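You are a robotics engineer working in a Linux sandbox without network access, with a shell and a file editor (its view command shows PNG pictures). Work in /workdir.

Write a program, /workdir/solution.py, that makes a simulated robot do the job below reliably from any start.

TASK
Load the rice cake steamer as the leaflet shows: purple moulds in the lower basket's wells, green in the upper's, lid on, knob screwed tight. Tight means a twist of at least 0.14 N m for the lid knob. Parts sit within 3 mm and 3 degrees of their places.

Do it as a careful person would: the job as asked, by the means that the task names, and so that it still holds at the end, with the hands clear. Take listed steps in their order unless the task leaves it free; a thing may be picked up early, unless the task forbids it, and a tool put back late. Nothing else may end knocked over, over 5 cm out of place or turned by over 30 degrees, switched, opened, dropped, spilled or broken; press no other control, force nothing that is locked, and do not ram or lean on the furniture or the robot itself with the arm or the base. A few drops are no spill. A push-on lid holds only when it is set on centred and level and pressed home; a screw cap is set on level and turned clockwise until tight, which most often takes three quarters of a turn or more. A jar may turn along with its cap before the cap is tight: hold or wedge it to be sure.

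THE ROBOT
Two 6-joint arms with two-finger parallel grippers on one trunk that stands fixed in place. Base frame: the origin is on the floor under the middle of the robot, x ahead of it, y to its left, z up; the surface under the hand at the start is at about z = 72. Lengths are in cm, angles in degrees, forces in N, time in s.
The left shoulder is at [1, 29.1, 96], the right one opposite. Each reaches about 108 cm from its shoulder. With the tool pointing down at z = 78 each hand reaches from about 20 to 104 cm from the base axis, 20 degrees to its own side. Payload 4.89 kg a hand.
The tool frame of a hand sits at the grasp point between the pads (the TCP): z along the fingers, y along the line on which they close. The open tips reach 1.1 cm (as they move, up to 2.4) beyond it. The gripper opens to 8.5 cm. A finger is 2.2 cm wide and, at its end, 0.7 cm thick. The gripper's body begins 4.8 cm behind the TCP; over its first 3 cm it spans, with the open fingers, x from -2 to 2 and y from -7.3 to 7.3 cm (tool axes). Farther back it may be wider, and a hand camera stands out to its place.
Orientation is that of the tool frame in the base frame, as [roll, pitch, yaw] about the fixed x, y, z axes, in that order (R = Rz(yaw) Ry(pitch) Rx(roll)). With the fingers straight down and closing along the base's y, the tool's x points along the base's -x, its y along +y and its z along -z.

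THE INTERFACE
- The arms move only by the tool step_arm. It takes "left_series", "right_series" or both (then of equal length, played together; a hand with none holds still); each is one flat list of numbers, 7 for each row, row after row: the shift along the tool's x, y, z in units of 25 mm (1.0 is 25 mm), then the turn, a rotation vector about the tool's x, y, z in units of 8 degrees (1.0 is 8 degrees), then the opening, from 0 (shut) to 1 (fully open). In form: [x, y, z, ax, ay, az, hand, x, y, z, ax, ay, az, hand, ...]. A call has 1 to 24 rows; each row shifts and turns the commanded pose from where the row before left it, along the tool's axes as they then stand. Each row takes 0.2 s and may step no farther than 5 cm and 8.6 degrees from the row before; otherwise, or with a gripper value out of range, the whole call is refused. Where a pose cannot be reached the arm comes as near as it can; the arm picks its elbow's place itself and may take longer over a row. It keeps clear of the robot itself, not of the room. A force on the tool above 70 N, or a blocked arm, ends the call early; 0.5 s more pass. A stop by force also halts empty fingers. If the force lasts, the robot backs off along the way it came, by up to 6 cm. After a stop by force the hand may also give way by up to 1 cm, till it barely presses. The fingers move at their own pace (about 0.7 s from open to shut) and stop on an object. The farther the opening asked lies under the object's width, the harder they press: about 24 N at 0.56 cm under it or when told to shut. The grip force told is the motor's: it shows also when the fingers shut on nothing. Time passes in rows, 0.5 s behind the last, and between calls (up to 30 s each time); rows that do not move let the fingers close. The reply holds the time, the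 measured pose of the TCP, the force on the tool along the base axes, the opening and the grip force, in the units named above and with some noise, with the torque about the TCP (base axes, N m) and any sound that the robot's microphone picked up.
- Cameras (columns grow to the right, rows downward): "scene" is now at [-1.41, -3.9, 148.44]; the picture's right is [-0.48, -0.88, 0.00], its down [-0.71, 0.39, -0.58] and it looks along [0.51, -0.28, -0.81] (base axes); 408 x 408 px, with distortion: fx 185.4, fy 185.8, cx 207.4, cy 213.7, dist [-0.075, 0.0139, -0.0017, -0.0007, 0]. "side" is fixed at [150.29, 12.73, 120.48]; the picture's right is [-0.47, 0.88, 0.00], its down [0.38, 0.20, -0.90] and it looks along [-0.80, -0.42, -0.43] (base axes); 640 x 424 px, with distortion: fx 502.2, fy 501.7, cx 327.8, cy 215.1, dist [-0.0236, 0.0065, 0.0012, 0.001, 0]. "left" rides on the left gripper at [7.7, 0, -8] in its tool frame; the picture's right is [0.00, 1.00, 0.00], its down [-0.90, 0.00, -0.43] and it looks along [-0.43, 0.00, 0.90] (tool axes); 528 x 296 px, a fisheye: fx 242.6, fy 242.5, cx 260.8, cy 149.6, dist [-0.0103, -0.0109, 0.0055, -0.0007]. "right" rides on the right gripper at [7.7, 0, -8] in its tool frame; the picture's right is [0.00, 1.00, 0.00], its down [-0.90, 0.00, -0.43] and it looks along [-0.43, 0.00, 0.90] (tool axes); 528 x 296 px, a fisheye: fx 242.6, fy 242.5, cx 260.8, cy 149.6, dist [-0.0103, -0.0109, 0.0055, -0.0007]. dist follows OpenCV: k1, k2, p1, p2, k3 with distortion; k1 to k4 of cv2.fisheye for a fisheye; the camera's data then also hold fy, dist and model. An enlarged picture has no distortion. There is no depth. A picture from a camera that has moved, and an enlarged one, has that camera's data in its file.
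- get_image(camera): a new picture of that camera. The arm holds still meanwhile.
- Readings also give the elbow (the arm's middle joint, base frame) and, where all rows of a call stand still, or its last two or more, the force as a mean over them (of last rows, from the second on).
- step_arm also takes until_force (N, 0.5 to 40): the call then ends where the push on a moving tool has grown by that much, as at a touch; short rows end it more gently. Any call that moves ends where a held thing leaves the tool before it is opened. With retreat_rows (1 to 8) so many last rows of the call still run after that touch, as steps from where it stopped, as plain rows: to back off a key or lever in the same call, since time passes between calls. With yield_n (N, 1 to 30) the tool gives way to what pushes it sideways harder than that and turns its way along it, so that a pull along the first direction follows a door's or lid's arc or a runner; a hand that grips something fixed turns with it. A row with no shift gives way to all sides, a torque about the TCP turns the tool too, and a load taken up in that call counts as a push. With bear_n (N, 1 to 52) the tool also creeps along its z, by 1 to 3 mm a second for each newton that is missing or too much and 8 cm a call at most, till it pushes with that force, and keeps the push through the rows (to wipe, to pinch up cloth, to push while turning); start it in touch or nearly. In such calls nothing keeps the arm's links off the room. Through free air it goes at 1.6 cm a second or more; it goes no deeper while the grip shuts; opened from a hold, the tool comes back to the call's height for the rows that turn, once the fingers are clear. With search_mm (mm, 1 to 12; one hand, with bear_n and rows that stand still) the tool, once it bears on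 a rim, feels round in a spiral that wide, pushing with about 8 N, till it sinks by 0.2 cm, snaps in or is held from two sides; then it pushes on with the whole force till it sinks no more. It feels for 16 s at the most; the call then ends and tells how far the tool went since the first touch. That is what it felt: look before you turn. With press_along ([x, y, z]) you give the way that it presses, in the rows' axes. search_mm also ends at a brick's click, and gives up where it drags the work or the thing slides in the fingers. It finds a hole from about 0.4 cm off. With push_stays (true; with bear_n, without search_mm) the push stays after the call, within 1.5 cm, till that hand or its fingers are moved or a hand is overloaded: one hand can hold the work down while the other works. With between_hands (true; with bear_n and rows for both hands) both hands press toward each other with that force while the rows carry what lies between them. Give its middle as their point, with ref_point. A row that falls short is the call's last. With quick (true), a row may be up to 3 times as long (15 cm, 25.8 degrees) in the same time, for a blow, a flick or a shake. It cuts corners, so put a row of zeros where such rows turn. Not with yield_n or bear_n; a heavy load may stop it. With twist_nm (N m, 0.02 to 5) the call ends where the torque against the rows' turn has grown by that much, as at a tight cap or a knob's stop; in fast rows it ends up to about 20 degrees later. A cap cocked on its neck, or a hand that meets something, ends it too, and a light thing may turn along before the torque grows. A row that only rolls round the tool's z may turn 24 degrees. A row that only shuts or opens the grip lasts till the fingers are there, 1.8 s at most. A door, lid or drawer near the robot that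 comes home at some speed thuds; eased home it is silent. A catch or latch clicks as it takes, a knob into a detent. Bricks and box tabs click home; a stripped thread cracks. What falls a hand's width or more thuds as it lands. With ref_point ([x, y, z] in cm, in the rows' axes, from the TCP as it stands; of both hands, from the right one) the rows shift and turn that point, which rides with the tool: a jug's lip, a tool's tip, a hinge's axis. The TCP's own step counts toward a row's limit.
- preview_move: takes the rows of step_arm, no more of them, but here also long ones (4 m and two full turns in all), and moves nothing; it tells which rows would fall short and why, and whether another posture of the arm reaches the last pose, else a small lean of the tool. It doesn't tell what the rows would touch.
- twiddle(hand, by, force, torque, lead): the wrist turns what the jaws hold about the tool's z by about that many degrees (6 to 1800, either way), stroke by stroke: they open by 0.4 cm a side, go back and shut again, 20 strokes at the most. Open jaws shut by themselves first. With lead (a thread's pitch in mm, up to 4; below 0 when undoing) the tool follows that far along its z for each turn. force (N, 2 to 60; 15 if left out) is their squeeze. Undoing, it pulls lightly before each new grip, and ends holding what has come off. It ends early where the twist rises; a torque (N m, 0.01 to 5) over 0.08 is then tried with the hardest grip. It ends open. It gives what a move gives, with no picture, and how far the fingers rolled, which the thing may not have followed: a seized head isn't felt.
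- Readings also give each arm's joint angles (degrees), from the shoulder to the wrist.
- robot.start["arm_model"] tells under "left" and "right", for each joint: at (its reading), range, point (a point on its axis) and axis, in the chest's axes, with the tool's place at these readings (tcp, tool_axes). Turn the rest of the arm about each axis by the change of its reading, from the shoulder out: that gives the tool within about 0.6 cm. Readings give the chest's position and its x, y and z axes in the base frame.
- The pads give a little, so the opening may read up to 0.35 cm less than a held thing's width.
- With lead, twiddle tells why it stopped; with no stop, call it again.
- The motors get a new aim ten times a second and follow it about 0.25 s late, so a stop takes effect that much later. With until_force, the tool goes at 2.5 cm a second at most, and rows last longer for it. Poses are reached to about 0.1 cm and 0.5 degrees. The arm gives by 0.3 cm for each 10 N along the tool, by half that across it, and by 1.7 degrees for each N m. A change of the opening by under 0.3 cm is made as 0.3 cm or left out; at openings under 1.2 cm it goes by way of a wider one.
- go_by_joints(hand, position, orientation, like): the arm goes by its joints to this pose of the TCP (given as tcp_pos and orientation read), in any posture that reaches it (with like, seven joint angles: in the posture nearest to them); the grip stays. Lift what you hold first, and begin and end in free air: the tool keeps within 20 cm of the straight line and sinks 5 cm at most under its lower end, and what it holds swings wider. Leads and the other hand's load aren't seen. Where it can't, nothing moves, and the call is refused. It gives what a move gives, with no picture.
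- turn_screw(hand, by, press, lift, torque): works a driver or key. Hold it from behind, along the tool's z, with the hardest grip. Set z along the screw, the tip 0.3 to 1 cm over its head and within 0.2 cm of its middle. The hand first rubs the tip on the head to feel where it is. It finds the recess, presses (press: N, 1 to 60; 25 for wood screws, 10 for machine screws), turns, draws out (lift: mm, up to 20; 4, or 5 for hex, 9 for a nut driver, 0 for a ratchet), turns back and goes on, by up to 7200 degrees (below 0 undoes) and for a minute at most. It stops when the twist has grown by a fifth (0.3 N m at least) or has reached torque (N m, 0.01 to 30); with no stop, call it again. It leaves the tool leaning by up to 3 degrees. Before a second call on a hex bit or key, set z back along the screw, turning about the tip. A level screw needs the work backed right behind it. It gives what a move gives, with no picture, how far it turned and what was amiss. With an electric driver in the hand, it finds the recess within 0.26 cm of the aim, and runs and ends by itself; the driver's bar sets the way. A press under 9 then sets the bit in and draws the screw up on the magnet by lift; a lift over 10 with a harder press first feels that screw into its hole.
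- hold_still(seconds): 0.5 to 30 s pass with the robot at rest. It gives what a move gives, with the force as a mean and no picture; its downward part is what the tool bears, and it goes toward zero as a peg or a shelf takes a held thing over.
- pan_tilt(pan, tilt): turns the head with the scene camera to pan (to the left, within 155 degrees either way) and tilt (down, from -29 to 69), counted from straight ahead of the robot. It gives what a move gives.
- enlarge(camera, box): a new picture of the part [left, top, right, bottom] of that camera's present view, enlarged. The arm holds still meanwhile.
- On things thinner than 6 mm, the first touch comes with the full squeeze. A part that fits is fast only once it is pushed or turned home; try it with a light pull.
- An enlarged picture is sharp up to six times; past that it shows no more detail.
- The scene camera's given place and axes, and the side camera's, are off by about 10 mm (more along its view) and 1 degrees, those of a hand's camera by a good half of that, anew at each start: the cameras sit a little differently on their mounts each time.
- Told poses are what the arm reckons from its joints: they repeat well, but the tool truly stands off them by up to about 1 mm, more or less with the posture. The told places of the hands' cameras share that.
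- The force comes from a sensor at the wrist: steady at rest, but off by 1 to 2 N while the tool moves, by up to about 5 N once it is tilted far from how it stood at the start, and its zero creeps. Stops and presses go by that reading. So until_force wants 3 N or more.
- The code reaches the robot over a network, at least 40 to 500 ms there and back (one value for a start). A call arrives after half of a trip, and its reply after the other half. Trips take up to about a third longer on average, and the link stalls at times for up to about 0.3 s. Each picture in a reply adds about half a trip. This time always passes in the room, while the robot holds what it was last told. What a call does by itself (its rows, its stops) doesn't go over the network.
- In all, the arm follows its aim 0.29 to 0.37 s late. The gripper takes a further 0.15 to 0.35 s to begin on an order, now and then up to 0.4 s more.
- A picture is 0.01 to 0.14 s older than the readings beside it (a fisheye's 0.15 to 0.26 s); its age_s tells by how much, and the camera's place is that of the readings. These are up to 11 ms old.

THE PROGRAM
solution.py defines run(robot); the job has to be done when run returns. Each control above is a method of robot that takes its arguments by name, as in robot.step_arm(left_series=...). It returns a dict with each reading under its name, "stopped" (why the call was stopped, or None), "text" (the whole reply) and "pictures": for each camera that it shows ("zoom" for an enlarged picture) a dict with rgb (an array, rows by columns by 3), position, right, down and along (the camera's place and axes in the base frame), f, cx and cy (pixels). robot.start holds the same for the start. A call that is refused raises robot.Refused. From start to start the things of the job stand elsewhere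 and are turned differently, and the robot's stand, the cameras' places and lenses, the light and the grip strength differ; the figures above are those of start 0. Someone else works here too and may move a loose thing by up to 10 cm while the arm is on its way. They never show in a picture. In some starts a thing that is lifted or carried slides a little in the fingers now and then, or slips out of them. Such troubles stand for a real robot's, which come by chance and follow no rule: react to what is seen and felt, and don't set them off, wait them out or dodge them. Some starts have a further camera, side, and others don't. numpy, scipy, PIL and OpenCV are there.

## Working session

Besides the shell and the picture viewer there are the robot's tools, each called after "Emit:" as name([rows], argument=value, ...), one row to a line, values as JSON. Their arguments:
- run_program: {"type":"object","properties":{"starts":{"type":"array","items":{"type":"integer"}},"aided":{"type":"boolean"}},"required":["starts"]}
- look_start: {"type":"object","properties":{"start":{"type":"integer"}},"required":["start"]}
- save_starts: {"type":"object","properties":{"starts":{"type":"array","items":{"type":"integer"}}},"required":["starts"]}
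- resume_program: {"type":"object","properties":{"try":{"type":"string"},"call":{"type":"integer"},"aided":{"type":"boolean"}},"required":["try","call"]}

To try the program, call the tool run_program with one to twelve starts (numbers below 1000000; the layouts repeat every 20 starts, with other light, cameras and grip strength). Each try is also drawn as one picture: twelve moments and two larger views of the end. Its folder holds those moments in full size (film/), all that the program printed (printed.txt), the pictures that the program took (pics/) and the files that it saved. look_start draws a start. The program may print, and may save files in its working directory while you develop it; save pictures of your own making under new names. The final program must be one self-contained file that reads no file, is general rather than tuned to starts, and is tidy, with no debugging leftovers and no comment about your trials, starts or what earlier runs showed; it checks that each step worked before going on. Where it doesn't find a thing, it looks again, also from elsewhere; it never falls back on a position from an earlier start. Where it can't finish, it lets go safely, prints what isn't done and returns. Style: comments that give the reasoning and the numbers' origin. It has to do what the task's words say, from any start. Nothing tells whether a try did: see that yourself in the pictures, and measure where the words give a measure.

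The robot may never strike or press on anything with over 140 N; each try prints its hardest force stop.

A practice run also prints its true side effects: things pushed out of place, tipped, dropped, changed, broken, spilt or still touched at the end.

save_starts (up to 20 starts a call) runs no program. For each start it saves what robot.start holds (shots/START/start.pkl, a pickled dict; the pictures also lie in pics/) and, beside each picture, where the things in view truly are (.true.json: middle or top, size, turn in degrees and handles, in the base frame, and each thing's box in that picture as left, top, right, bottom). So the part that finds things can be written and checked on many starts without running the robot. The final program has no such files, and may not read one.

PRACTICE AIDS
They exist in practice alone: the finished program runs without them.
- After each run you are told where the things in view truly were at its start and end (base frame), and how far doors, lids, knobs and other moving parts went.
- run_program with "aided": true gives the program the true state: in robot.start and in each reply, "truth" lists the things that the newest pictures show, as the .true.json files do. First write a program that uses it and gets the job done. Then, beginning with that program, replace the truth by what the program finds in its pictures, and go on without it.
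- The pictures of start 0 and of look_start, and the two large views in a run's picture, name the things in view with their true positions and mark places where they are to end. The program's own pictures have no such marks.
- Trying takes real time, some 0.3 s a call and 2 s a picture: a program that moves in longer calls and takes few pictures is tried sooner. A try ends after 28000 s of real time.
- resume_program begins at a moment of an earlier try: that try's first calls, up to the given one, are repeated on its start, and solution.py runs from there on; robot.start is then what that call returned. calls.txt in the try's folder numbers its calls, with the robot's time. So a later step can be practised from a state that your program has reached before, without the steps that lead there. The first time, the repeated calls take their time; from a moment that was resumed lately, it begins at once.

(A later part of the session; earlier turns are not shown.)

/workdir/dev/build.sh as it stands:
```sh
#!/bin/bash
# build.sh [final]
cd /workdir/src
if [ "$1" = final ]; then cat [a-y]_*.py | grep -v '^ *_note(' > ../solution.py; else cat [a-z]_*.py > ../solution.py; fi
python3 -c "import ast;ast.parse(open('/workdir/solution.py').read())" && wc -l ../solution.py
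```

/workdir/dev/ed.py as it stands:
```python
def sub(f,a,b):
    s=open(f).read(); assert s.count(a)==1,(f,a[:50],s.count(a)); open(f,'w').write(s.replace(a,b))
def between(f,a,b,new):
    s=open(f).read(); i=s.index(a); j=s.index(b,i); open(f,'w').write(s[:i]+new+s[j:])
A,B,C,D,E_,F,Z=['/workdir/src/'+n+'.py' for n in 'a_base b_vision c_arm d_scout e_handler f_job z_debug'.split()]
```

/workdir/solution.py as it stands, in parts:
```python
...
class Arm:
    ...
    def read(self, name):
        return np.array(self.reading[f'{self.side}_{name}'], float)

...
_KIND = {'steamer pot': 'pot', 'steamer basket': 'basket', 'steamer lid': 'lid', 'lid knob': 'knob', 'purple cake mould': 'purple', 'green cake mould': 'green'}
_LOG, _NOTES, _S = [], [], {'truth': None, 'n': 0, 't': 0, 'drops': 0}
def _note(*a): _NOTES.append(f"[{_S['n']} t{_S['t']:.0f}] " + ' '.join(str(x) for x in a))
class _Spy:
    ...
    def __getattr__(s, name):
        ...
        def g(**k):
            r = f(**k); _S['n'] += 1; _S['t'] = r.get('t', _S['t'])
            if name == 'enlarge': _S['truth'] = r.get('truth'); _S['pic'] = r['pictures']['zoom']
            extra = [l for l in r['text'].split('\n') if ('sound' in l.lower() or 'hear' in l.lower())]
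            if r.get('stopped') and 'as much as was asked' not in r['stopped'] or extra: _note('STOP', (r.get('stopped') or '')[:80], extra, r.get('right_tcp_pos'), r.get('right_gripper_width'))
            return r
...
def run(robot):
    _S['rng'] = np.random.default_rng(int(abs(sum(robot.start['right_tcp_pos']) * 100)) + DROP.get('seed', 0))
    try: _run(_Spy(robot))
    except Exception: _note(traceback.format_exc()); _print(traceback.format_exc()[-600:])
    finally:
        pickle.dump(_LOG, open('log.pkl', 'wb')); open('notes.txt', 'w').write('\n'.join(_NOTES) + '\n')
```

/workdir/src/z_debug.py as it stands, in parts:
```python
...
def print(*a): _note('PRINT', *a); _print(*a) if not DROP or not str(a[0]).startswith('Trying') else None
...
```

Emit:
run_program(starts=[222,240,241,242,243,244,245,246,247,248,249,250], aided=true)

```text
start 222: the program ran to its end; ended at 674 s after 323 calls; force stops 0; side effects: none; picture: runs/039_start222/film.png
truly, at the start (base frame, cm): steamer pot middle [72.0, -32.7, 74.7], turned -180.0 degrees; steamer basket middle [96.5, -35.0, 74.4], turned 146.0 degrees; purple cake mould middle [78.3, -17.6, 73.4], turned 80.0 degrees; purple cake mould middle [84.6, -17.4, 73.4], turned 78.0 degrees; purple cake mould middle [96.2, -11.1, 73.4], turned -146.0 degrees; purple cake mould middle [70.5, -18.6, 73.4], turned -167.0 degrees; purple cake mould middle [86.1, -10.4, 73.4], turned -97.0 degrees; steamer basket middle [48.5, -35.9, 74.4], turned -142.0 degrees; green cake mould middle [53.5, -15.7, 73.4], turned 17.0 degrees; green cake mould middle [63.0, -11.9, 73.4], turned -48.0 degrees; green cake mould middle [34.1, -18.0, 73.4], turned -13.0 degrees; green cake mould middle [33.0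, -54.5, 73.4], turned -32.0 degrees; green cake mould middle [70.4, -11.6, 73.4], turned -17.0 degrees; steamer lid middle [109.2, -17.7, 73.9], turned 178.0 degrees; lid knob middle [30.9, -25.0, 73.4], turned 139.0 degrees; steamer leaflet middle [72.0, -53.9, 85.3], turned -180.0 degrees
truly, at the end (base frame, cm): steamer pot middle [72.0, -32.7, 74.7], turned 180.0 degrees; steamer basket middle [72.0, -32.7, 79.1], turned 180.0 degrees; purple cake mould middle [69.3, -29.0, 78.5], turned 20.0 degrees; purple cake mould middle [74.9, -28.9, 78.5], turned 138.0 degrees; purple cake mould middle [72.1, -37.4, 78.5], turned 120.0 degrees; purple cake mould middle [67.7, -34.2, 78.5], turned -87.0 degrees; purple cake mould middle [76.5, -34.2, 78.5], turned -47.0 degrees; steamer basket middle [72.0, -32.7, 83.2], turned 180.0 degrees; green cake mould middle [74.8, -28.9, 82.6], turned 87.0 degrees; green cake mould middle [76.5, -34.1, 82.6], turned 12.0 degrees; green cake mould middle [69.4, -28.9, 82.6], turned -142.0 degrees; green cake mould middle [67.7, -34.1, 82.6], turned 58.0 degrees; green cake mould middle [72.0, -37.3, 82.6], turned -47.0 degrees; steamer lid middle [72.0, -32.6, 86.8], turned -179.0 degrees; lid knob middle [72.0, -32.6, 89.1], turned 55.0 degrees; steamer leaflet middle [72.0, -53.9, 85.3], turned -180.0 degrees
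The knob is tight at 0.25 N m.
The steamer is loaded and closed.

start 240: the program ran to its end; ended at 604 s after 299 calls; force stops 0; side effects: none; picture: runs/039_start240/film.png
truly, at the start (base frame, cm): steamer pot middle [72.0, -32.7, 74.7], turned -180.0 degrees; steamer basket middle [96.0, -35.2, 74.4], turned 146.0 degrees; purple cake mould middle [84.6, -13.8, 73.4], turned 46.0 degrees; purple cake mould middle [92.3, -18.4, 73.4], turned 155.0 degrees; purple cake mould middle [61.3, -17.7, 73.4], turned -158.0 degrees; purple cake mould middle [70.8, -12.0, 73.4], turned -73.0 degrees; purple cake mould middle [54.3, -18.4, 73.4], turned -86.0 degrees; steamer basket middle [47.6, -35.7, 74.4], turned -145.0 degrees; green cake mould middle [53.9, -12.3, 73.4], turned -174.0 degrees; green cake mould middle [74.6, -20.6, 73.4], turned 90.0 degrees; green cake mould middle [29.7, -17.2, 73.4], turned 1.0 degrees; green cake mould middle [35.8, -14.7, 73.4], turned 57.0 degrees; green cake mould middle [45.3, -12.5, 73.4], turned -64.0 degrees; steamer lid middle [107.1, -18.6, 73.9], turned 176.0 degrees; lid knob middle [43.6, -53.0, 73.4], turned 131.0 degrees; steamer leaflet middle [73.1, -54.2, 85.3], turned 180.0 degrees
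truly, at the end (base frame, cm): steamer pot middle [72.0, -32.7, 74.7], turned 180.0 degrees; steamer basket middle [72.1, -32.6, 79.1], turned 180.0 degrees; purple cake mould middle [76.6, -34.0, 78.5], turned 106.0 degrees; purple cake mould middle [72.1, -37.3, 78.5], turned 125.0 degrees; purple cake mould middle [69.4, -28.9, 78.5], turned -88.0 degrees; purple cake mould middle [74.8, -28.9, 78.5], turned 177.0 degrees; purple cake mould middle [67.7, -34.0, 78.5], turned -27.0 degrees; steamer basket middle [72.0, -32.5, 83.2], turned 179.0 degrees; green cake mould middle [76.4, -34.0, 82.6], turned -74.0 degrees; green cake mould middle [71.9, -37.2, 82.6], turned 80.0 degrees; green cake mould middle [67.6, -33.8, 82.6], turned 53.0 degrees; green cake mould middle [69.4, -28.7, 82.6], turned -53.0 degrees; green cake mould middle [74.8, -28.7, 82.6], turned -4.0 degrees; steamer lid middle [71.9, -32.5, 86.8], turned 165.0 degrees; lid knob middle [71.9, -32.5, 89.1], turned 13.0 degrees; steamer leaflet middle [73.1, -54.2, 85.3], turned 180.0 degrees
The knob is tight at 0.24 N m.
The steamer is loaded and closed.

start 241: the program ran to its end; ended at 667 s after 322 calls; force stops 0; side effects: none; picture: runs/039_start241/film.png
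truly, at the start (base frame, cm): steamer pot middle [72.0, -32.7, 74.7], turned -180.0 degrees; steamer basket middle [95.5, -35.7, 74.4], turned 140.0 degrees; purple cake mould middle [62.0, -12.8, 73.4], turned 79.0 degrees; purple cake mould middle [78.5, -13.0, 73.4], turned -64.0 degrees; purple cake mould middle [94.4, -12.8, 73.4], turned -48.0 degrees; purple cake mould middle [68.3, -18.7, 73.4], turned -180.0 degrees; purple cake mould middle [55.5, -13.1, 73.4], turned -83.0 degrees; steamer basket middle [48.4, -32.8, 74.4], turned -149.0 degrees; green cake mould middle [29.9, -16.9, 73.4], turned 10.0 degrees; green cake mould middle [78.0, -19.3, 73.4], turned 97.0 degrees; green cake mould middle [30.3, -38.1, 73.4], turned -104.0 degrees; green cake mould middle [46.3, -11.9, 73.4], turned -9.0 degrees; green cake mould middle [30.1, -31.0, 73.4], turned -36.0 degrees; steamer lid middle [109.2, -20.0, 73.9], turned -179.0 degrees; lid knob middle [37.3, -15.2, 73.4], turned -79.0 degrees; steamer leaflet middle [72.0, -53.8, 85.3], turned -180.0 degrees
truly, at the end (base frame, cm): steamer pot middle [72.0, -32.7, 74.7], turned 180.0 degrees; steamer basket middle [72.0, -32.7, 79.1], turned 180.0 degrees; purple cake mould middle [69.3, -29.0, 78.5], turned 170.0 degrees; purple cake mould middle [76.4, -34.2, 78.5], turned -174.0 degrees; purple cake mould middle [72.0, -37.3, 78.5], turned 2.0 degrees; purple cake mould middle [74.7, -29.0, 78.5], turned 110.0 degrees; purple cake mould middle [67.6, -34.2, 78.5], turned 146.0 degrees; steamer basket middle [72.1, -32.8, 83.2], turned -180.0 degrees; green cake mould middle [74.8, -29.0, 82.6], turned -100.0 degrees; green cake mould middle [72.1, -37.5, 82.6], turned 77.0 degrees; green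 cake mould middle [67.7, -34.3, 82.6], turned -74.0 degrees; green cake mould middle [76.5, -34.2, 82.6], turned 52.0 degrees; green cake mould middle [69.4, -29.2, 82.6], turned 24.0 degrees; steamer lid middle [72.2, -32.9, 86.8], turned 173.0 degrees; lid knob middle [72.2, -32.9, 89.1], turned -95.0 degrees; steamer leaflet middle [72.0, -53.8, 85.3], turned -180.0 degrees
The knob is tight at 0.25 N m.
The steamer is loaded and closed.

start 242: the program ran to its end; ended at 737 s after 342 calls; force stops 0; side effects: none; picture: runs/039_start242/film.png
truly, at the start (base frame, cm): steamer pot middle [72.0, -32.7, 74.7], turned -180.0 degrees; steamer basket middle [96.5, -35.0, 74.4], turned 146.0 degrees; purple cake mould middle [78.3, -17.6, 73.4], turned 80.0 degrees; purple cake mould middle [84.6, -17.4, 73.4], turned 78.0 degrees; purple cake mould middle [96.2, -11.1, 73.4], turned -146.0 degrees; purple cake mould middle [70.5, -18.6, 73.4], turned -167.0 degrees; purple cake mould middle [86.1, -10.4, 73.4], turned -97.0 degrees; steamer basket middle [48.5, -35.9, 74.4], turned -142.0 degrees; green cake mould middle [53.5, -15.7, 73.4], turned 17.0 degrees; green cake mould middle [63.0, -11.9, 73.4], turned -48.0 degrees; green cake mould middle [34.1, -18.0, 73.4], turned -13.0 degrees; green cake mould middle [33.0, -54.5, 73.4], turned -32.0 degrees; green cake mould middle [70.4, -11.6, 73.4], turned -17.0 degrees; steamer lid middle [109.2, -17.7, 73.9], turned 178.0 degrees; lid knob middle [30.9, -25.0, 73.4], turned 139.0 degrees; steamer leaflet middle [72.0, -53.9, 85.3], turned -180.0 degrees
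truly, at the end (base frame, cm): steamer pot middle [72.0, -32.7, 74.7], turned 180.0 degrees; steamer basket middle [72.1, -32.7, 79.1], turned 180.0 degrees; purple cake mould middle [69.4, -28.9, 78.5], turned 20.0 degrees; purple cake mould middle [74.8, -28.9, 78.5], turned 138.0 degrees; purple cake mould middle [72.1, -37.2, 78.5], turned 114.0 degrees; purple cake mould middle [67.6, -34.1, 78.5], turned 93.0 degrees; purple cake mould middle [76.5, -34.1, 78.5], turned -47.0 degrees; steamer basket middle [72.1, -32.5, 83.2], turned 180.0 degrees; green cake mould middle [74.9, -28.7, 82.6], turned 76.0 degrees; green cake mould middle [76.6, -33.9, 82.6], turned 12.0 degrees; green cake mould middle [69.4, -28.7, 82.6], turned 57.0 degrees; green cake mould middle [67.8, -33.9, 82.6], turned -61.0 degrees; green cake mould middle [72.1, -37.1, 82.6], turned -47.0 degrees; steamer lid middle [72.2, -32.6, 86.8], turned -178.0 degrees; lid knob middle [72.2, -32.6, 89.1], turned 55.0 degrees; steamer leaflet middle [72.0, -53.9, 85.3], turned -180.0 degrees
Trying again: the arm stopped (it fell short of its aim).
The knob is tight at 0.25 N m.
The steamer is loaded and closed.

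start 243: the program ran to its end; ended at 732 s after 312 calls; force stops 0; side effects: none; picture: runs/039_start243/film.png
truly, at the start (base frame, cm): steamer pot middle [72.0, -32.7, 74.7], turned -180.0 degrees; steamer basket middle [95.2, -35.9, 74.4], turned 142.0 degrees; purple cake mould middle [87.8, -12.6, 73.4], turned -118.0 degrees; purple cake mould middle [90.0, -18.9, 73.4], turned 180.0 degrees; purple cake mould middle [59.0, -11.8, 73.4], turned -173.0 degrees; purple cake mould middle [67.1, -11.7, 73.4], turned 172.0 degrees; purple cake mould middle [72.7, -19.3, 73.4], turned 172.0 degrees; steamer basket middle [47.7, -35.5, 74.4], turned -147.0 degrees; green cake mould middle [39.3, -13.9, 73.4], turned 130.0 degrees; green cake mould middle [55.1, -18.2, 73.4], turned -47.0 degrees; green cake mould middle [30.0, -22.8, 73.4], turned -15.0 degrees; green cake mould middle [30.7, -33.1, 73.4], turned 175.0 degrees; green cake mould middle [74.7, -11.4, 73.4], turned 165.0 degrees; steamer lid middle [108.7, -17.7, 73.9], turned 178.0 degrees; lid knob middle [45.8, -14.9, 73.4], turned -131.0 degrees; steamer leaflet middle [77.7, -54.7, 85.3], turned -180.0 degrees
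truly, at the end (base frame, cm): steamer pot middle [72.0, -32.7, 74.7], turned 180.0 degrees; steamer basket middle [72.1, -32.6, 79.1], turned 180.0 degrees; purple cake mould middle [76.6, -34.1, 78.5], turned 142.0 degrees; purple cake mould middle [72.2, -37.2, 78.5], turned -160.0 degrees; purple cake mould middle [67.8, -34.0, 78.5], turned -123.0 degrees; purple cake mould middle [69.5, -28.9, 78.5], turned -118.0 degrees; purple cake mould middle [74.8, -28.9, 78.5], turned 132.0 degrees; steamer basket middle [72.1, -32.8, 83.2], turned -180.0 degrees; green cake mould middle [74.8, -29.0, 82.6], turned -164.0 degrees; green cake mould middle [76.6, -34.2, 82.6], turned 13.0 degrees; green cake mould middle [69.4, -28.9, 82.6], turned 44.0 degrees; green cake mould middle [67.6, -34.2, 82.6], turned -170.0 degrees; green cake mould middle [72.1, -37.4, 82.6], turned 135.0 degrees; steamer lid middle [72.1, -32.8, 86.8], turned 171.0 degrees; lid knob middle [72.1, -32.8, 89.1], turned 153.0 degrees; steamer leaflet middle [77.7, -54.7, 85.3], turned -180.0 degrees
Trying again: the lid is not where it was.
The knob is tight at 0.23 N m.
The steamer is loaded and closed.

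start 244: the program ran to its end; ended at 604 s after 308 calls; force stops 0; side effects: none; picture: runs/039_start244/film.png
truly, at the start (base frame, cm): steamer pot middle [72.0, -32.7, 74.7], turned -180.0 degrees; steamer basket middle [96.5, -35.2, 74.4], turned 140.0 degrees; purple cake mould middle [72.6, -12.1, 73.4], turned -112.0 degrees; purple cake mould middle [93.3, -16.4, 73.4], turned 138.0 degrees; purple cake mould middle [75.7, -19.2, 73.4], turned -58.0 degrees; purple cake mould middle [84.5, -12.8, 73.4], turned -98.0 degrees; purple cake mould middle [55.5, -15.8, 73.4], turned -162.0 degrees; steamer basket middle [48.5, -35.9, 74.4], turned -142.0 degrees; green cake mould middle [30.9, -14.0, 73.4], turned 138.0 degrees; green cake mould middle [62.2, -12.6, 73.4], turned 119.0 degrees; green cake mould middle [43.5, -18.0, 73.4], turned 152.0 degrees; green cake mould middle [30.7, -32.2, 73.4], turned -80.0 degrees; green cake mould middle [39.2, -10.8, 73.4], turned 150.0 degrees; steamer lid middle [107.2, -19.7, 73.9], turned -180.0 degrees; lid knob middle [28.9, -23.8, 73.4], turned -107.0 degrees; steamer leaflet middle [72.0, -53.8, 85.3], turned -180.0 degrees
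truly, at the end (base frame, cm): steamer pot middle [72.1, -32.7, 74.7], turned 180.0 degrees; steamer basket middle [72.1, -32.7, 79.1], turned 180.0 degrees; purple cake mould middle [69.5, -28.9, 78.5], turned -51.0 degrees; purple cake mould middle [72.1, -37.3, 78.5], turned 158.0 degrees; purple cake mould middle [74.9, -29.0, 78.5], turned -89.0 degrees; purple cake mould middle [76.6, -34.2, 78.5], turned 162.0 degrees; purple cake mould middle [67.8, -34.1, 78.5], turned -112.0 degrees; steamer basket middle [72.1, -32.7, 83.2], turned 180.0 degrees; green cake mould middle [69.4, -28.9, 82.6], turned 28.0 degrees; green cake mould middle [72.1, -37.3, 82.6], turned 159.0 degrees; green cake mould middle [74.9, -28.9, 82.6], turned -148.0 degrees; green cake mould middle [67.7, -34.0, 82.6], turned -20.0 degrees; green cake mould middle [76.6, -34.1, 82.6], turned -140.0 degrees; steamer lid middle [72.0, -32.7, 86.8], turned 172.0 degrees; lid knob middle [72.0, -32.7, 89.1], turned 165.0 degrees; steamer leaflet middle [72.0, -53.8, 85.3], turned -180.0 degrees
Trying again: the arm stopped (it fell short of its aim).
The knob is tight at 0.24 N m.
The steamer is loaded and closed.

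start 245: the program ran to its end; ended at 634 s after 317 calls; force stops 0; side effects: none; picture: runs/039_start245/film.png
truly, at the start (base frame, cm): steamer pot middle [72.0, -32.7, 74.7], turned -180.0 degrees; steamer basket middle [96.8, -35.6, 74.4], turned 142.0 degrees; purple cake mould middle [78.9, -18.2, 73.4], turned -84.0 degrees; purple cake mould middle [89.4, -13.5, 73.4], turned -162.0 degrees; purple cake mould middle [56.5, -12.5, 73.4], turned 155.0 degrees; purple cake mould middle [64.3, -17.7, 73.4], turned -121.0 degrees; purple cake mould middle [71.7, -12.0, 73.4], turned -63.0 degrees; steamer basket middle [48.5, -35.9, 74.4], turned -142.0 degrees; green cake mould middle [40.2, -17.2, 73.4], turned 98.0 degrees; green cake mould middle [40.1, -8.2, 73.4], turned -75.0 degrees; green cake mould middle [49.6, -11.3, 73.4], turned 1.0 degrees; green cake mould middle [31.2, -18.4, 73.4], turned -69.0 degrees; green cake mould middle [47.9, -17.3, 73.4], turned -160.0 degrees; steamer lid middle [107.3, -18.1, 73.9], turned 176.0 degrees; lid knob middle [31.3, -39.3, 73.4], turned -170.0 degrees; steamer leaflet middle [72.5, -54.4, 85.3], turned -180.0 degrees
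truly, at the end (base frame, cm): steamer pot middle [72.0, -32.7, 74.7], turned 180.0 degrees; steamer basket middle [72.0, -32.7, 79.1], turned 180.0 degrees; purple cake mould middle [76.5, -34.2, 78.5], turned -24.0 degrees; purple cake mould middle [72.0, -37.4, 78.5], turned 177.0 degrees; purple cake mould middle [67.7, -34.1, 78.5], turned 25.0 degrees; purple cake mould middle [69.3, -28.9, 78.5], turned -52.0 degrees; purple cake mould middle [74.8, -28.9, 78.5], turned -3.0 degrees; steamer basket middle [72.0, -32.7, 83.2], turned 180.0 degrees; green cake mould middle [69.3, -28.9, 82.6], turned 157.0 degrees; green cake mould middle [74.8, -28.9, 82.6], turned -15.0 degrees; green cake mould middle [72.0, -37.3, 82.6], turned 51.0 degrees; green cake mould middle [67.7, -34.1, 82.6], turned 161.0 degrees; green cake mould middle [76.5, -34.2, 82.6], turned 100.0 degrees; steamer lid middle [72.0, -32.7, 86.8], turned 167.0 degrees; lid knob middle [72.0, -32.7, 89.1], turned 128.0 degrees; steamer leaflet middle [72.5, -54.4, 85.3], turned -180.0 degrees
Trying again: the fingers missed the purple mould.
The knob is tight at 0.22 N m.
The steamer is loaded and closed.

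start 246: the program ran to its end; ended at 703 s after 323 calls; force stops 0; side effects: none; picture: runs/039_start246/film.png
truly, at the start (base frame, cm): steamer pot middle [72.0, -32.7, 74.7], turned -180.0 degrees; steamer basket middle [95.2, -35.9, 74.4], turned 142.0 degrees; purple cake mould middle [74.0, -11.0, 73.4], turned -30.0 degrees; purple cake mould middle [88.6, -19.0, 73.4], turned -10.0 degrees; purple cake mould middle [80.7, -14.4, 73.4], turned 167.0 degrees; purple cake mould middle [95.2, -15.7, 73.4], turned -27.0 degrees; purple cake mould middle [64.7, -17.2, 73.4], turned -166.0 degrees; steamer basket middle [48.5, -35.9, 74.4], turned -142.0 degrees; green cake mould middle [37.0, -12.9, 73.4], turned 130.0 degrees; green cake mould middle [67.2, -9.9, 73.4], turned 55.0 degrees; green cake mould middle [28.7, -12.9, 73.4], turned -55.0 degrees; green cake mould middle [56.5, -18.0, 73.4], turned 146.0 degrees; green cake mould middle [71.2, -19.3, 73.4], turned 11.0 degrees; steamer lid middle [108.9, -18.6, 73.9], turned -176.0 degrees; lid knob middle [29.8, -27.6, 73.4], turned 126.0 degrees; steamer leaflet middle [72.5, -54.2, 85.3], turned 179.0 degrees
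truly, at the end (base frame, cm): steamer pot middle [72.0, -32.7, 74.7], turned 180.0 degrees; steamer basket middle [72.1, -32.7, 79.1], turned 180.0 degrees; purple cake mould middle [69.5, -29.0, 78.5], turned -120.0 degrees; purple cake mould middle [76.6, -34.2, 78.5], turned -110.0 degrees; purple cake mould middle [74.9, -28.9, 78.5], turned -133.0 degrees; purple cake mould middle [72.1, -37.3, 78.5], turned 23.0 degrees; purple cake mould middle [67.7, -34.1, 78.5], turned -116.0 degrees; steamer basket middle [72.0, -32.8, 83.2], turned 180.0 degrees; green cake mould middle [69.4, -29.1, 82.6], turned 19.0 degrees; green cake mould middle [72.0, -37.4, 82.6], turned 24.0 degrees; green cake mould middle [67.7, -34.2, 82.6], turned -16.0 degrees; green cake mould middle [74.8, -29.0, 82.6], turned -154.0 degrees; green cake mould middle [76.5, -34.2, 82.6], turned 91.0 degrees; steamer lid middle [72.0, -32.8, 86.8], turned 178.0 degrees; lid knob middle [72.0, -32.8, 89.1], turned 99.0 degrees; steamer leaflet middle [72.5, -54.2, 85.3], turned 179.0 degrees
The knob is tight at 0.24 N m.
The steamer is loaded and closed.

start 247: the program ran to its end; ended at 590 s after 301 calls; force stops 0; side effects: none; picture: runs/039_start247/film.png
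truly, at the start (base frame, cm): steamer pot middle [72.0, -32.7, 74.7], turned -180.0 degrees; steamer basket middle [96.6, -35.6, 74.4], turned 148.0 degrees; purple cake mould middle [86.2, -18.1, 73.4], turned 166.0 degrees; purple cake mould middle [76.0, -11.1, 73.4], turned -61.0 degrees; purple cake mould middle [67.5, -13.6, 73.4], turned -123.0 degrees; purple cake mould middle [76.4, -19.9, 73.4], turned -121.0 degrees; purple cake mould middle [57.6, -15.9, 73.4], turned -132.0 degrees; steamer basket middle [48.5, -35.9, 74.4], turned -142.0 degrees; green cake mould middle [36.6, -10.4, 73.4], turned -49.0 degrees; green cake mould middle [30.5, -42.1, 73.4], turned -156.0 degrees; green cake mould middle [43.7, -14.2, 73.4], turned -117.0 degrees; green cake mould middle [29.1, -10.6, 73.4], turned -126.0 degrees; green cake mould middle [49.9, -13.0, 73.4], turned 177.0 degrees; steamer lid middle [105.6, -18.5, 73.9], turned -180.0 degrees; lid knob middle [29.9, -34.4, 73.4], turned 0.0 degrees; steamer leaflet middle [72.0, -53.8, 85.3], turned -180.0 degrees
truly, at the end (base frame, cm): steamer pot middle [72.0, -32.7, 74.7], turned 180.0 degrees; steamer basket middle [72.1, -32.6, 79.1], turned 180.0 degrees; purple cake mould middle [72.1, -37.2, 78.5], turned -144.0 degrees; purple cake mould middle [76.6, -34.0, 78.5], turned -161.0 degrees; purple cake mould middle [69.3, -28.8, 78.5], turned -53.0 degrees; purple cake mould middle [74.9, -28.7, 78.5], turned -131.0 degrees; purple cake mould middle [67.7, -33.9, 78.5], turned 98.0 degrees; steamer basket middle [72.0, -32.7, 83.2], turned 180.0 degrees; green cake mould middle [74.8, -28.9, 82.6], turned 0.0 degrees; green cake mould middle [67.6, -34.1, 82.6], turned -147.0 degrees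; green cake mould middle [76.5, -34.1, 82.6], turned -37.0 degrees; green cake mould middle [69.3, -28.9, 82.6], turned -66.0 degrees; green cake mould middle [71.9, -37.4, 82.6], turned -143.0 degrees; steamer lid middle [72.1, -32.6, 86.8], turned 170.0 degrees; lid knob middle [72.1, -32.6, 89.1], turned -78.0 degrees; steamer leaflet middle [72.0, -53.8, 85.3], turned -180.0 degrees
The knob is tight at 0.22 N m.
The steamer is loaded and closed.

start 248: the program ran to its end; ended at 671 s after 307 calls; force stops 0; side effects: none; picture: runs/039_start248/film.png
truly, at the start (base frame, cm): steamer pot middle [72.0, -32.7, 74.7], turned -180.0 degrees; steamer basket middle [98.7, -34.3, 74.4], turned 135.0 degrees; purple cake mould middle [81.8, -14.7, 73.4], turned 81.0 degrees; purple cake mould middle [75.3, -11.1, 73.4], turned -10.0 degrees; purple cake mould middle [93.7, -14.9, 73.4], turned -21.0 degrees; purple cake mould middle [74.8, -18.5, 73.4], turned 72.0 degrees; purple cake mould middle [39.3, -10.5, 73.4], turned 12.0 degrees; steamer basket middle [46.3, -32.7, 74.4], turned -153.0 degrees; green cake mould middle [26.5, -17.9, 73.4], turned 111.0 degrees; green cake mould middle [67.7, -18.4, 73.4], turned 85.0 degrees; green cake mould middle [49.4, -12.5, 73.4], turned 111.0 degrees; green cake mould middle [26.5, -32.4, 73.4], turned -149.0 degrees; green cake mould middle [27.5, -10.4, 73.4], turned 156.0 degrees; steamer lid middle [107.2, -19.6, 73.9], turned -180.0 degrees; lid knob middle [29.2, -25.1, 73.4], turned 125.0 degrees; steamer leaflet middle [72.0, -53.8, 85.3], turned -180.0 degrees
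truly, at the end (base frame, cm): steamer pot middle [72.0, -32.7, 74.7], turned 180.0 degrees; steamer basket middle [72.1, -32.6, 79.1], turned -180.0 degrees; purple cake mould middle [76.6, -34.1, 78.5], turned 140.0 degrees; purple cake mould middle [74.8, -28.8, 78.5], turned 58.0 degrees; purple cake mould middle [72.1, -37.4, 78.5], turned -81.0 degrees; purple cake mould middle [69.4, -28.9, 78.5], turned 103.0 degrees; purple cake mould middle [67.6, -34.0, 78.5], turned -118.0 degrees; steamer basket middle [72.0, -32.7, 83.2], turned -180.0 degrees; green cake mould middle [69.3, -29.0, 82.6], turned 173.0 degrees; green cake mould middle [72.1, -37.4, 82.6], turned 23.0 degrees; green cake mould middle [76.5, -34.1, 82.6], turned 171.0 degrees; green cake mould middle [67.6, -34.2, 82.6], turned -119.0 degrees; green cake mould middle [74.8, -28.9, 82.6], turned 36.0 degrees; steamer lid middle [72.0, -32.7, 86.8], turned 165.0 degrees; lid knob middle [72.0, -32.7, 89.1], turned 33.0 degrees; steamer leaflet middle [72.0, -53.8, 85.3], turned -180.0 degrees
The knob is tight at 0.23 N m.
The steamer is loaded and closed.

start 249: the program ran to its end; ended at 753 s after 368 calls; force stops 0; side effects: none; picture: runs/039_start249/film.png
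truly, at the start (base frame, cm): steamer pot middle [72.0, -27.7, 74.7], turned -180.0 degrees; steamer basket middle [98.1, -30.6, 74.4], turned 140.0 degrees; purple cake mould middle [88.7, -12.9, 73.4], turned 74.0 degrees; purple cake mould middle [72.5, -11.2, 73.4], turned 82.0 degrees; purple cake mould middle [55.0, -13.0, 73.4], turned 16.0 degrees; purple cake mould middle [78.8, -10.1, 73.4], turned 94.0 degrees; purple cake mould middle [62.3, -14.2, 73.4], turned 174.0 degrees; steamer basket middle [48.5, -30.9, 74.4], turned -142.0 degrees; green cake mould middle [35.0, -10.0, 73.4], turned -18.0 degrees; green cake mould middle [42.2, -12.9, 73.4], turned 45.0 degrees; green cake mould middle [65.6, -7.3, 73.4], turned 29.0 degrees; green cake mould middle [28.3, -8.3, 73.4], turned -25.0 degrees; green cake mould middle [57.1, -6.3, 73.4], turned 168.0 degrees; steamer lid middle [107.6, -13.4, 73.9], turned -176.0 degrees; lid knob middle [31.0, -34.0, 73.4], turned -133.0 degrees; steamer leaflet middle [72.0, -48.9, 85.3], turned -180.0 degrees
truly, at the end (base frame, cm): steamer pot middle [72.0, -27.7, 74.7], turned 180.0 degrees; steamer basket middle [72.1, -27.6, 79.1], turned 180.0 degrees; purple cake mould middle [72.1, -32.3, 78.5], turned 44.0 degrees; purple cake mould middle [74.9, -23.8, 78.5], turned 142.0 degrees; purple cake mould middle [67.7, -29.0, 78.5], turned -104.0 degrees; purple cake mould middle [76.6, -29.1, 78.5], turned 124.0 degrees; purple cake mould middle [69.4, -23.8, 78.5], turned -106.0 degrees; steamer basket middle [72.1, -27.6, 83.2], turned 180.0 degrees; green cake mould middle [74.8, -23.9, 82.6], turned -58.0 degrees; green cake mould middle [67.8, -29.0, 82.6], turned -89.0 degrees; green cake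 mould middle [72.0, -32.3, 82.6], turned -1.0 degrees; green cake mould middle [69.4, -23.8, 82.6], turned 25.0 degrees; green cake mould middle [76.6, -29.1, 82.6], turned -133.0 degrees; steamer lid middle [72.1, -27.6, 86.8], turned 164.0 degrees; lid knob middle [72.1, -27.6, 89.1], turned 0.0 degrees; steamer leaflet middle [72.0, -48.9, 85.3], turned -180.0 degrees
Trying again: the fingers missed the green mould.
Trying again: the lid slipped from the fingers.
The knob is tight at 0.21 N m.
The steamer is loaded and closed.

start 250: the program ran to its end; ended at 636 s after 299 calls; force stops 0; side effects: none; picture: runs/039_start250/film.png
truly, at the start (base frame, cm): steamer pot middle [72.0, -32.7, 74.7], turned -180.0 degrees; steamer basket middle [99.5, -35.1, 74.4], turned 154.0 degrees; purple cake mould middle [86.6, -19.2, 73.4], turned 89.0 degrees; purple cake mould middle [93.1, -12.6, 73.4], turned 155.0 degrees; purple cake mould middle [80.9, -13.0, 73.4], turned 165.0 degrees; purple cake mould middle [50.5, -15.4, 73.4], turned 40.0 degrees; purple cake mould middle [67.7, -17.4, 73.4], turned 165.0 degrees; steamer basket middle [48.3, -33.4, 74.4], turned -147.0 degrees; green cake mould middle [29.5, -24.9, 73.4], turned 88.0 degrees; green cake mould middle [42.0, -13.0, 73.4], turned 107.0 degrees; green cake mould middle [61.2, -15.6, 73.4], turned -155.0 degrees; green cake mould middle [32.4, -13.1, 73.4], turned 147.0 degrees; green cake mould middle [63.8, -9.4, 73.4], turned -3.0 degrees; steamer lid middle [107.2, -19.7, 73.9], turned -180.0 degrees; lid knob middle [30.8, -45.2, 73.4], turned -169.0 degrees; steamer leaflet middle [72.0, -53.8, 85.3], turned -180.0 degrees
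truly, at the end (base frame, cm): steamer pot middle [72.0, -32.7, 74.7], turned 180.0 degrees; steamer basket middle [72.0, -32.7, 79.1], turned 180.0 degrees; purple cake mould middle [76.5, -34.2, 78.5], turned -21.0 degrees; purple cake mould middle [72.0, -37.3, 78.5], turned -175.0 degrees; purple cake mould middle [74.7, -28.9, 78.5], turned 55.0 degrees; purple cake mould middle [67.7, -34.1, 78.5], turned 90.0 degrees; purple cake mould middle [69.3, -29.0, 78.5], turned -165.0 degrees; steamer basket middle [71.9, -32.6, 83.2], turned 180.0 degrees; green cake mould middle [67.6, -34.0, 82.6], turned -42.0 degrees; green cake mould middle [74.7, -28.8, 82.6], turned 167.0 degrees; green cake mould middle [76.4, -34.1, 82.6], turned -75.0 degrees; green cake mould middle [69.3, -28.8, 82.6], turned -143.0 degrees; green cake mould middle [71.9, -37.3, 82.6], turned 37.0 degrees; steamer lid middle [72.0, -32.6, 86.8], turned 172.0 degrees; lid knob middle [72.0, -32.6, 89.1], turned 103.0 degrees; steamer leaflet middle [72.0, -53.8, 85.3], turned -180.0 degrees
The knob is tight at 0.25 N m.
The steamer is loaded and closed.
```

```bash
cd /workdir/runs; for s in 242 244 245 249; do echo == $s; grep -B3 -A4 "PRINT Trying" 039_start$s/notes.txt | cut -c1-600; done
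```

```text
== 242
[292 t599] held knob True [-0.04 -0.02  3.63] 0.1 err [ 0.06 -0.06 -0.  ] tilt 0.1/0
[295 t605] lowered -0.18 [ 0.05  0.03 -0.18] [-1.2  0.7 -0.1]
[313 t670] short [ 0.07  0.04 -0.6 ] [ 0.14  0.   -0.11] t: 670.4 | left_tcp_pos: [44.98, 32.01, 108.04] | left_orientation: [-179.9, -0.1, -180.0] | left_force: [-0.7, -0.1, 0.1] | left_torque: [0.0, -0.1, 0.01] | left_gripper_width: 8.51 | left_grasp_force: 0.0 | left_joint angles: [-5.1, -14.9, 0.0, 112.0, 97.0, 90.0, -5.1] | left_elbow: [-4.8, 40.27, 137.11] | right_tcp_pos: [72.07, -32.57, 90.69] | right_orientation: [-179.9, 0.1, -44.0] | right_force: [-0.5, 0.8, 0.7] | right_torque: [-0.12, -0.07, -0.01] | right_gripper_width: 4.37 | right_grasp_force: 0.1 | right_joint angles: [-3.5, 2
[313 t670] PRINT Trying again: the arm stopped (it fell short of its aim).
[317 t675] refit lid err [-0.02  0.08  0.04] tilt 0.0/0
[332 t724] STOP stopped in row 5 (right hand): the torque grew by the amount asked; the commande [] [72.09, -32.5, 90.78] 3.26
[333 t725] screwed 0.25 [0.07 0.02 2.  ] [-0.18  0.1   0.23]
[337 t730] refit lid err [-0.07  0.13  0.04] tilt 0.0/0
== 244
[257 t477] held knob True [0.28 0.02 3.68] 6.2 err [ 0.22 -0.22  0.12] tilt 0.1/0
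[260 t482] lowered -0.18 [ 0.07 -0.04 -0.18] [-0.5  0.4 -1.1]
[288 t578] short [-0.02  0.04 -0.63] [-0.29  0.14 -0.18] t: 578.0 | left_tcp_pos: [45.02, 31.97, 107.98] | left_orientation: [-180.0, 0.1, -179.9] | left_force: [-0.2, 0.6, 0.6] | left_torque: [-0.11, -0.04, 0.01] | left_gripper_width: 8.52 | left_grasp_force: 0.0 | left_joint angles: [-5.0, -14.9, 0.0, 112.0, 97.2, 90.0, -4.9] | left_elbow: [-4.81, 40.3, 137.11] | right_tcp_pos: [72.07, -32.72, 90.72] | right_orientation: [179.7, -0.1, -44.2] | right_force: [-0.6, -0.1, -1.0] | right_torque: [0.05, -0.08, 0.01] | right_gripper_width: 4.41 | right_grasp_force: 0.1 | right_joint angles: [-3.5, 
[288 t578] PRINT Trying again: the arm stopped (it fell short of its aim).
[292 t583] refit lid err [ 0.11 -0.16  0.1 ] tilt 0.0/0
[297 t591] STOP stopped in row 5 (right hand): the torque grew by the amount asked; the commande [] [72.04, -32.8, 91.35] 3.21
[299 t593] screwed 0.24000000000000002 [-0.04 -0.04  2.48] [0.04 0.01 0.26]
[303 t598] refit lid err [ 0.1  -0.15  0.1 ] tilt 0.0/0
== 245
[34 t90] held basket True [ 0.03 -8.26  4.42] 0.5 err [-0.07 -0.02  0.02] tilt 0.4/0 yaw -0.4
[37 t97] lowered -0.08 [-0.03 -0.04 -0.08] [0.2 0.2 0.7]
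[42 t103] refit basket err [-0.05  0.01  0.08] tilt 0.0/0 yaw -0.4
[48 t114] PRINT Trying again: the fingers missed the purple mould.
[58 t130]   refine purple [ 83.31 -11.94  72.08] 0 -> [ 83.32 -11.85  72.03] 0.2 0.83
[58 t130] tracked purple [ 89.42 -13.57  73.48] -> [(array([ 83.31, -11.86,  73.48]), 'err [0.01 0.04 0.08] tilt 0.0/0')] 13
[65 t141] picked purple [ 83.3  -11.81  72.08] err [-0.    0.09  0.08] tilt 0.0/0 [0.01 0.   3.9 ] 0.2 3.75
[67 t144] refit basket err [-0.03 -0.06  0.08] tilt 0.0/0 yaw -0.4
== 249
[191 t379] refit basket err [0.08 0.05 0.05] tilt 0.0/0 yaw -0.4
[192 t379] held green True [0.02 0.02 4.04] 0.1 err [-0.06  0.05  0.02] tilt 0.1/0
[195 t388] lowered -0.05 [ 0.03  0.03 -0.05] [-0.1  1.2  2. ]
[203 t402] PRINT Trying again: the fingers missed the green mould.
[213 t421]   refine green [ 36.94 -20.1   72.05] 0 -> [ 37.06 -20.04  71.99] 0.2 0.8
[213 t421] tracked green [ 42.21 -12.87  73.45] -> [(array([ 37.05, -20.04,  73.45]), 'err [0.05 0.06 0.05] tilt 0.0/0')] 5
[220 t433] picked green [34.96 -9.9  72.05] err [-0.04  0.1   0.05] tilt 0.0/0 [-0.05  0.    3.96] 0.1 3.8
[222 t438] refit basket err [0.05 0.04 0.05] tilt 0.0/0 yaw -0.4
--
[268 t526] refit lid err [0.07 0.   0.1 ] tilt 0.0/0
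[273 t536] picked lid [ 99.47 -16.3   72.05] err [0.07 0.   0.1 ] tilt 0.0/0 [-1.97 -0.    5.32] 16.1 0.55
[274 t538] STOP stopped in row 8 (right hand): the held thing left the tool; the commanded pose  [] [82.16, -11.41, 92.68] 0.0
[274 t538] PRINT Trying again: the lid slipped from the fingers.
[286 t559]   refine lid [ 84.95 -13.98  72.05] 0 -> [ 83.96 -14.76  72.17] 0.2 1.0
[286 t559] tracked lid [ 81.85 -11.7   88.97] -> [(array([ 83.96, -14.77,  74.  ]), 'err [0.06 0.13 0.1 ] tilt 0.0/0')] 2
[288 t562] refit basket err [0.02 0.03 0.05] tilt 0.0/0 yaw -0.3
[290 t564] refit basket err [-0.01  0.01  0.05] tilt 0.0/0 yaw -0.4
```

```bash
cd /workdir/dev; cat > e51.py <<'E'
from ed import *
sub(Z,"""            extra = [l for l""","""            if name == 'step_arm': _MOVES.append(f"[{_S['n']} t{_S['t']:.1f}] {len(k.get('right_series', ())) // 7} {({a: b for a, b in k.items() if 'series' not in a})} dz {2.5 * sum(k.get('right_series', [0] * 7)[2::7]):.2f} {r['right_tcp_pos']} F {r['right_force']} T {r['right_torque']} w {r['right_gripper_width']} | " + ' / '.join(l for l in r['text'].split('\\n') if not l.startswith(('left_', 'right_', 't:', 'chest', 'head', 'truth')))[:300])
            extra = [l for l""")
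sub(Z,"_LOG, _NOTES, _S = [], [], {","_MOVES = []\n_LOG, _NOTES, _S = [], [], {")
sub(Z,"open('notes.txt', 'w').write('\\n'.join(_NOTES) + '\\n')","open('notes.txt', 'w').write('\\n'.join(_NOTES) + '\\n'); open('moves.txt', 'w').write('\\n'.join(_MOVES) + '\\n')")
E
python3 e51.py; ./build.sh; python3 -c "import ast;ast.parse(open('../solution.py').read())"
```

```text
2099 ../solution.py
```

Emit:
run_program(starts=[242,244], aided=true)

```text
start 242: the program ran to its end; ended at 704 s after 339 calls; force stops 0; side effects: none; picture: runs/040_start242/film.png
truly, at the start (base frame, cm): steamer pot middle [72.0, -32.7, 74.7], turned -180.0 degrees; steamer basket middle [96.5, -35.0, 74.4], turned 146.0 degrees; purple cake mould middle [78.3, -17.6, 73.4], turned 80.0 degrees; purple cake mould middle [84.6, -17.4, 73.4], turned 78.0 degrees; purple cake mould middle [96.2, -11.1, 73.4], turned -146.0 degrees; purple cake mould middle [70.5, -18.6, 73.4], turned -167.0 degrees; purple cake mould middle [86.1, -10.4, 73.4], turned -97.0 degrees; steamer basket middle [48.5, -35.9, 74.4], turned -142.0 degrees; green cake mould middle [53.5, -15.7, 73.4], turned 17.0 degrees; green cake mould middle [63.0, -11.9, 73.4], turned -48.0 degrees; green cake mould middle [34.1, -18.0, 73.4], turned -13.0 degrees; green cake mould middle [33.0, -54.5, 73.4], turned -32.0 degrees; green cake mould middle [70.4, -11.6, 73.4], turned -17.0 degrees; steamer lid middle [109.2, -17.7, 73.9], turned 178.0 degrees; lid knob middle [30.9, -25.0, 73.4], turned 139.0 degrees; steamer leaflet middle [72.0, -53.9, 85.3], turned -180.0 degrees
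truly, at the end (base frame, cm): steamer pot middle [72.0, -32.7, 74.7], turned 180.0 degrees; steamer basket middle [72.0, -32.6, 79.1], turned 180.0 degrees; purple cake mould middle [69.3, -28.9, 78.5], turned 110.0 degrees; purple cake mould middle [74.8, -28.9, 78.5], turned 148.0 degrees; purple cake mould middle [72.1, -37.3, 78.5], turned 114.0 degrees; purple cake mould middle [67.6, -34.0, 78.5], turned 93.0 degrees; purple cake mould middle [76.5, -34.1, 78.5], turned -47.0 degrees; steamer basket middle [72.0, -32.7, 83.2], turned 180.0 degrees; green cake mould middle [74.7, -28.9, 82.6], turned 86.0 degrees; green cake mould middle [76.4, -34.1, 82.6], turned 12.0 degrees; green cake mould middle [69.3, -28.8, 82.6], turned 47.0 degrees; green cake mould middle [67.6, -34.1, 82.6], turned -61.0 degrees; green cake mould middle [72.0, -37.3, 82.6], turned -47.0 degrees; steamer lid middle [72.0, -32.8, 86.8], turned -172.0 degrees; lid knob middle [72.0, -32.8, 89.1], turned 143.0 degrees; steamer leaflet middle [72.0, -53.9, 85.3], turned -180.0 degrees
Trying again: the lid is not where it was.
The knob is tight at 0.22 N m.
The steamer is loaded and closed.

start 244: the program ran to its end; ended at 636 s after 319 calls; force stops 0; side effects: none; picture: runs/040_start244/film.png
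truly, at the start (base frame, cm): steamer pot middle [72.0, -32.7, 74.7], turned -180.0 degrees; steamer basket middle [96.5, -35.2, 74.4], turned 140.0 degrees; purple cake mould middle [72.6, -12.1, 73.4], turned -112.0 degrees; purple cake mould middle [93.3, -16.4, 73.4], turned 138.0 degrees; purple cake mould middle [75.7, -19.2, 73.4], turned -58.0 degrees; purple cake mould middle [84.5, -12.8, 73.4], turned -98.0 degrees; purple cake mould middle [55.5, -15.8, 73.4], turned -162.0 degrees; steamer basket middle [48.5, -35.9, 74.4], turned -142.0 degrees; green cake mould middle [30.9, -14.0, 73.4], turned 138.0 degrees; green cake mould middle [62.2, -12.6, 73.4], turned 119.0 degrees; green cake mould middle [43.5, -18.0, 73.4], turned 152.0 degrees; green cake mould middle [30.7, -32.2, 73.4], turned -80.0 degrees; green cake mould middle [39.2, -10.8, 73.4], turned 150.0 degrees; steamer lid middle [107.2, -19.7, 73.9], turned -180.0 degrees; lid knob middle [28.9, -23.8, 73.4], turned -107.0 degrees; steamer leaflet middle [72.0, -53.8, 85.3], turned -180.0 degrees
truly, at the end (base frame, cm): steamer pot middle [72.0, -32.7, 74.7], turned -180.0 degrees; steamer basket middle [72.0, -32.8, 79.1], turned 180.0 degrees; purple cake mould middle [69.4, -29.1, 78.5], turned -41.0 degrees; purple cake mould middle [72.1, -37.3, 78.5], turned 158.0 degrees; purple cake mould middle [74.7, -29.1, 78.5], turned -98.0 degrees; purple cake mould middle [76.5, -34.2, 78.5], turned 162.0 degrees; purple cake mould middle [67.7, -34.1, 78.5], turned -112.0 degrees; steamer basket middle [72.0, -32.8, 83.2], turned 180.0 degrees; green cake mould middle [69.3, -28.9, 82.6], turned -162.0 degrees; green cake mould middle [71.9, -37.5, 82.6], turned 159.0 degrees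; green cake mould middle [74.7, -29.0, 82.6], turned -138.0 degrees; green cake mould middle [67.5, -34.2, 82.6], turned -60.0 degrees; green cake mould middle [76.5, -34.2, 82.6], turned -140.0 degrees; steamer lid middle [112.0, -17.9, 73.9], turned 178.0 degrees; lid knob middle [28.9, -23.8, 73.4], turned -107.0 degrees; steamer leaflet middle [72.0, -53.8, 85.3], turned -180.0 degrees
Trying again: the fingers missed the lid.
Trying again: there is no room to grip the lid.
Trying again: there is no room to grip the lid.
Trying again: there is no room to grip the lid.
Trying again: there is no room to grip the lid.
Trying again: there is no room to grip the lid.
Trying again: there is no room to grip the lid.
Stopped: there is no room to grip the lid. Not done: the lid, the knob.
```

```bash
cd /workdir/runs; grep -B4 -A5 "missed the lid" 040_start244/notes.txt | cut -c1-260; python3 - <<'E'
import glob,pickle,numpy as np,re,collections,sys
sys.path.insert(0,'/workdir/dev')
C=collections.Counter();n=0
for d in sorted(glob.glob('/workdir/runs/0[2-4]*_start*')):
    try: t=open(d+'/notes.txt').read()
    except: continue
    if 'DROPPED' in t or 'MISPLACED' in t: continue
    if 'survey' not in t: continue
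    n+=1
    m=re.findall(r'\[(\d+) t(\d+)\] PRINT Trying again: (the fingers missed.*|.*is not where it was.*|.*not felt where.*|the fingers met.*)',t)
    if m: print(d[-12:],m[0])
print(n)
E
```

```text
[223 t414] well [-0.08  0.07 -0.07] 0.3 0.92
[225 t416] refit basket err [ 0.07 -0.11  0.13] tilt 0.0/0 yaw 0.1
[227 t422] refit lid err [ 0.17 -0.14  0.18] tilt 0.0/0
[229 t424] refit lid err [ 0.16 -0.16  0.18] tilt 0.0/0
[233 t432] PRINT Trying again: the fingers missed the lid.
[242 t450] tracked lid [107.36 -19.86  74.08] -> [(array([112.05, -18.09,  74.08]), 'err [ 0.05 -0.19  0.18] tilt 0.0/0')] 2
[244 t453] refit basket err [ 0.06 -0.11  0.13] tilt 0.0/0 yaw 0.1
[244 t453] PRINT Trying again: there is no room to grip the lid.
[254 t479] tracked lid [112.05 -18.09  74.08] -> [(array([112.14, -18.11,  74.08]), 'err [ 0.14 -0.21  0.18] tilt 0.0/0')] 2
[256 t482] refit basket err [ 0.08 -0.12  0.13] tilt 0.0/0 yaw 0.1
s/020_start2 ('349', '643', 'the lid is not where it was.')
s/020_start3 ('287', '530', 'the lid was not felt where it was seen.')
s/020_start7 ('210', '376', 'the fingers missed the green mould.')
/021_start11 ('308', '563', 'the fingers missed the knob.')
023_start101 ('46', '108', 'the fingers missed the purple mould.')
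023_start105 ('175', '351', 'the fingers missed the green mould.')
023_start107 ('190', '385', 'the fingers missed the green mould.')
023_start109 ('61', '125', 'the fingers missed the purple mould.')
032_start127 ('208', '378', 'the fingers missed the green mould.')
032_start200 ('191', '376', 'the fingers missed the green mould.')
032_start201 ('92', '198', 'the fingers missed the purple mould.')
032_start209 ('31', '78', 'the fingers missed the basket.')
033_start204 ('231', '435', 'the lid is not where it was.')
033_start206 ('129', '249', 'the lid is not where it was.')
033_start209 ('129', '238', 'the lid is not where it was.')
034_start204 ('231', '436', 'the lid is not where it was.')
034_start206 ('129', '249', 'the lid is not where it was.')
034_start209 ('141', '272', 'the lid is not where it was.')
035_start204 ('191', '368', 'the fingers missed the green mould.')
038_start218 ('78', '155', 'the fingers missed the purple mould.')
039_start243 ('125', '289', 'the lid is not where it was.')
039_start245 ('48', '114', 'the fingers missed the purple mould.')
039_start249 ('203', '402', 'the fingers missed the green mould.')
040_start242 ('253', '504', 'the lid is not where it was.')
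040_start244 ('233', '432', 'the fingers missed the lid.')
80
```

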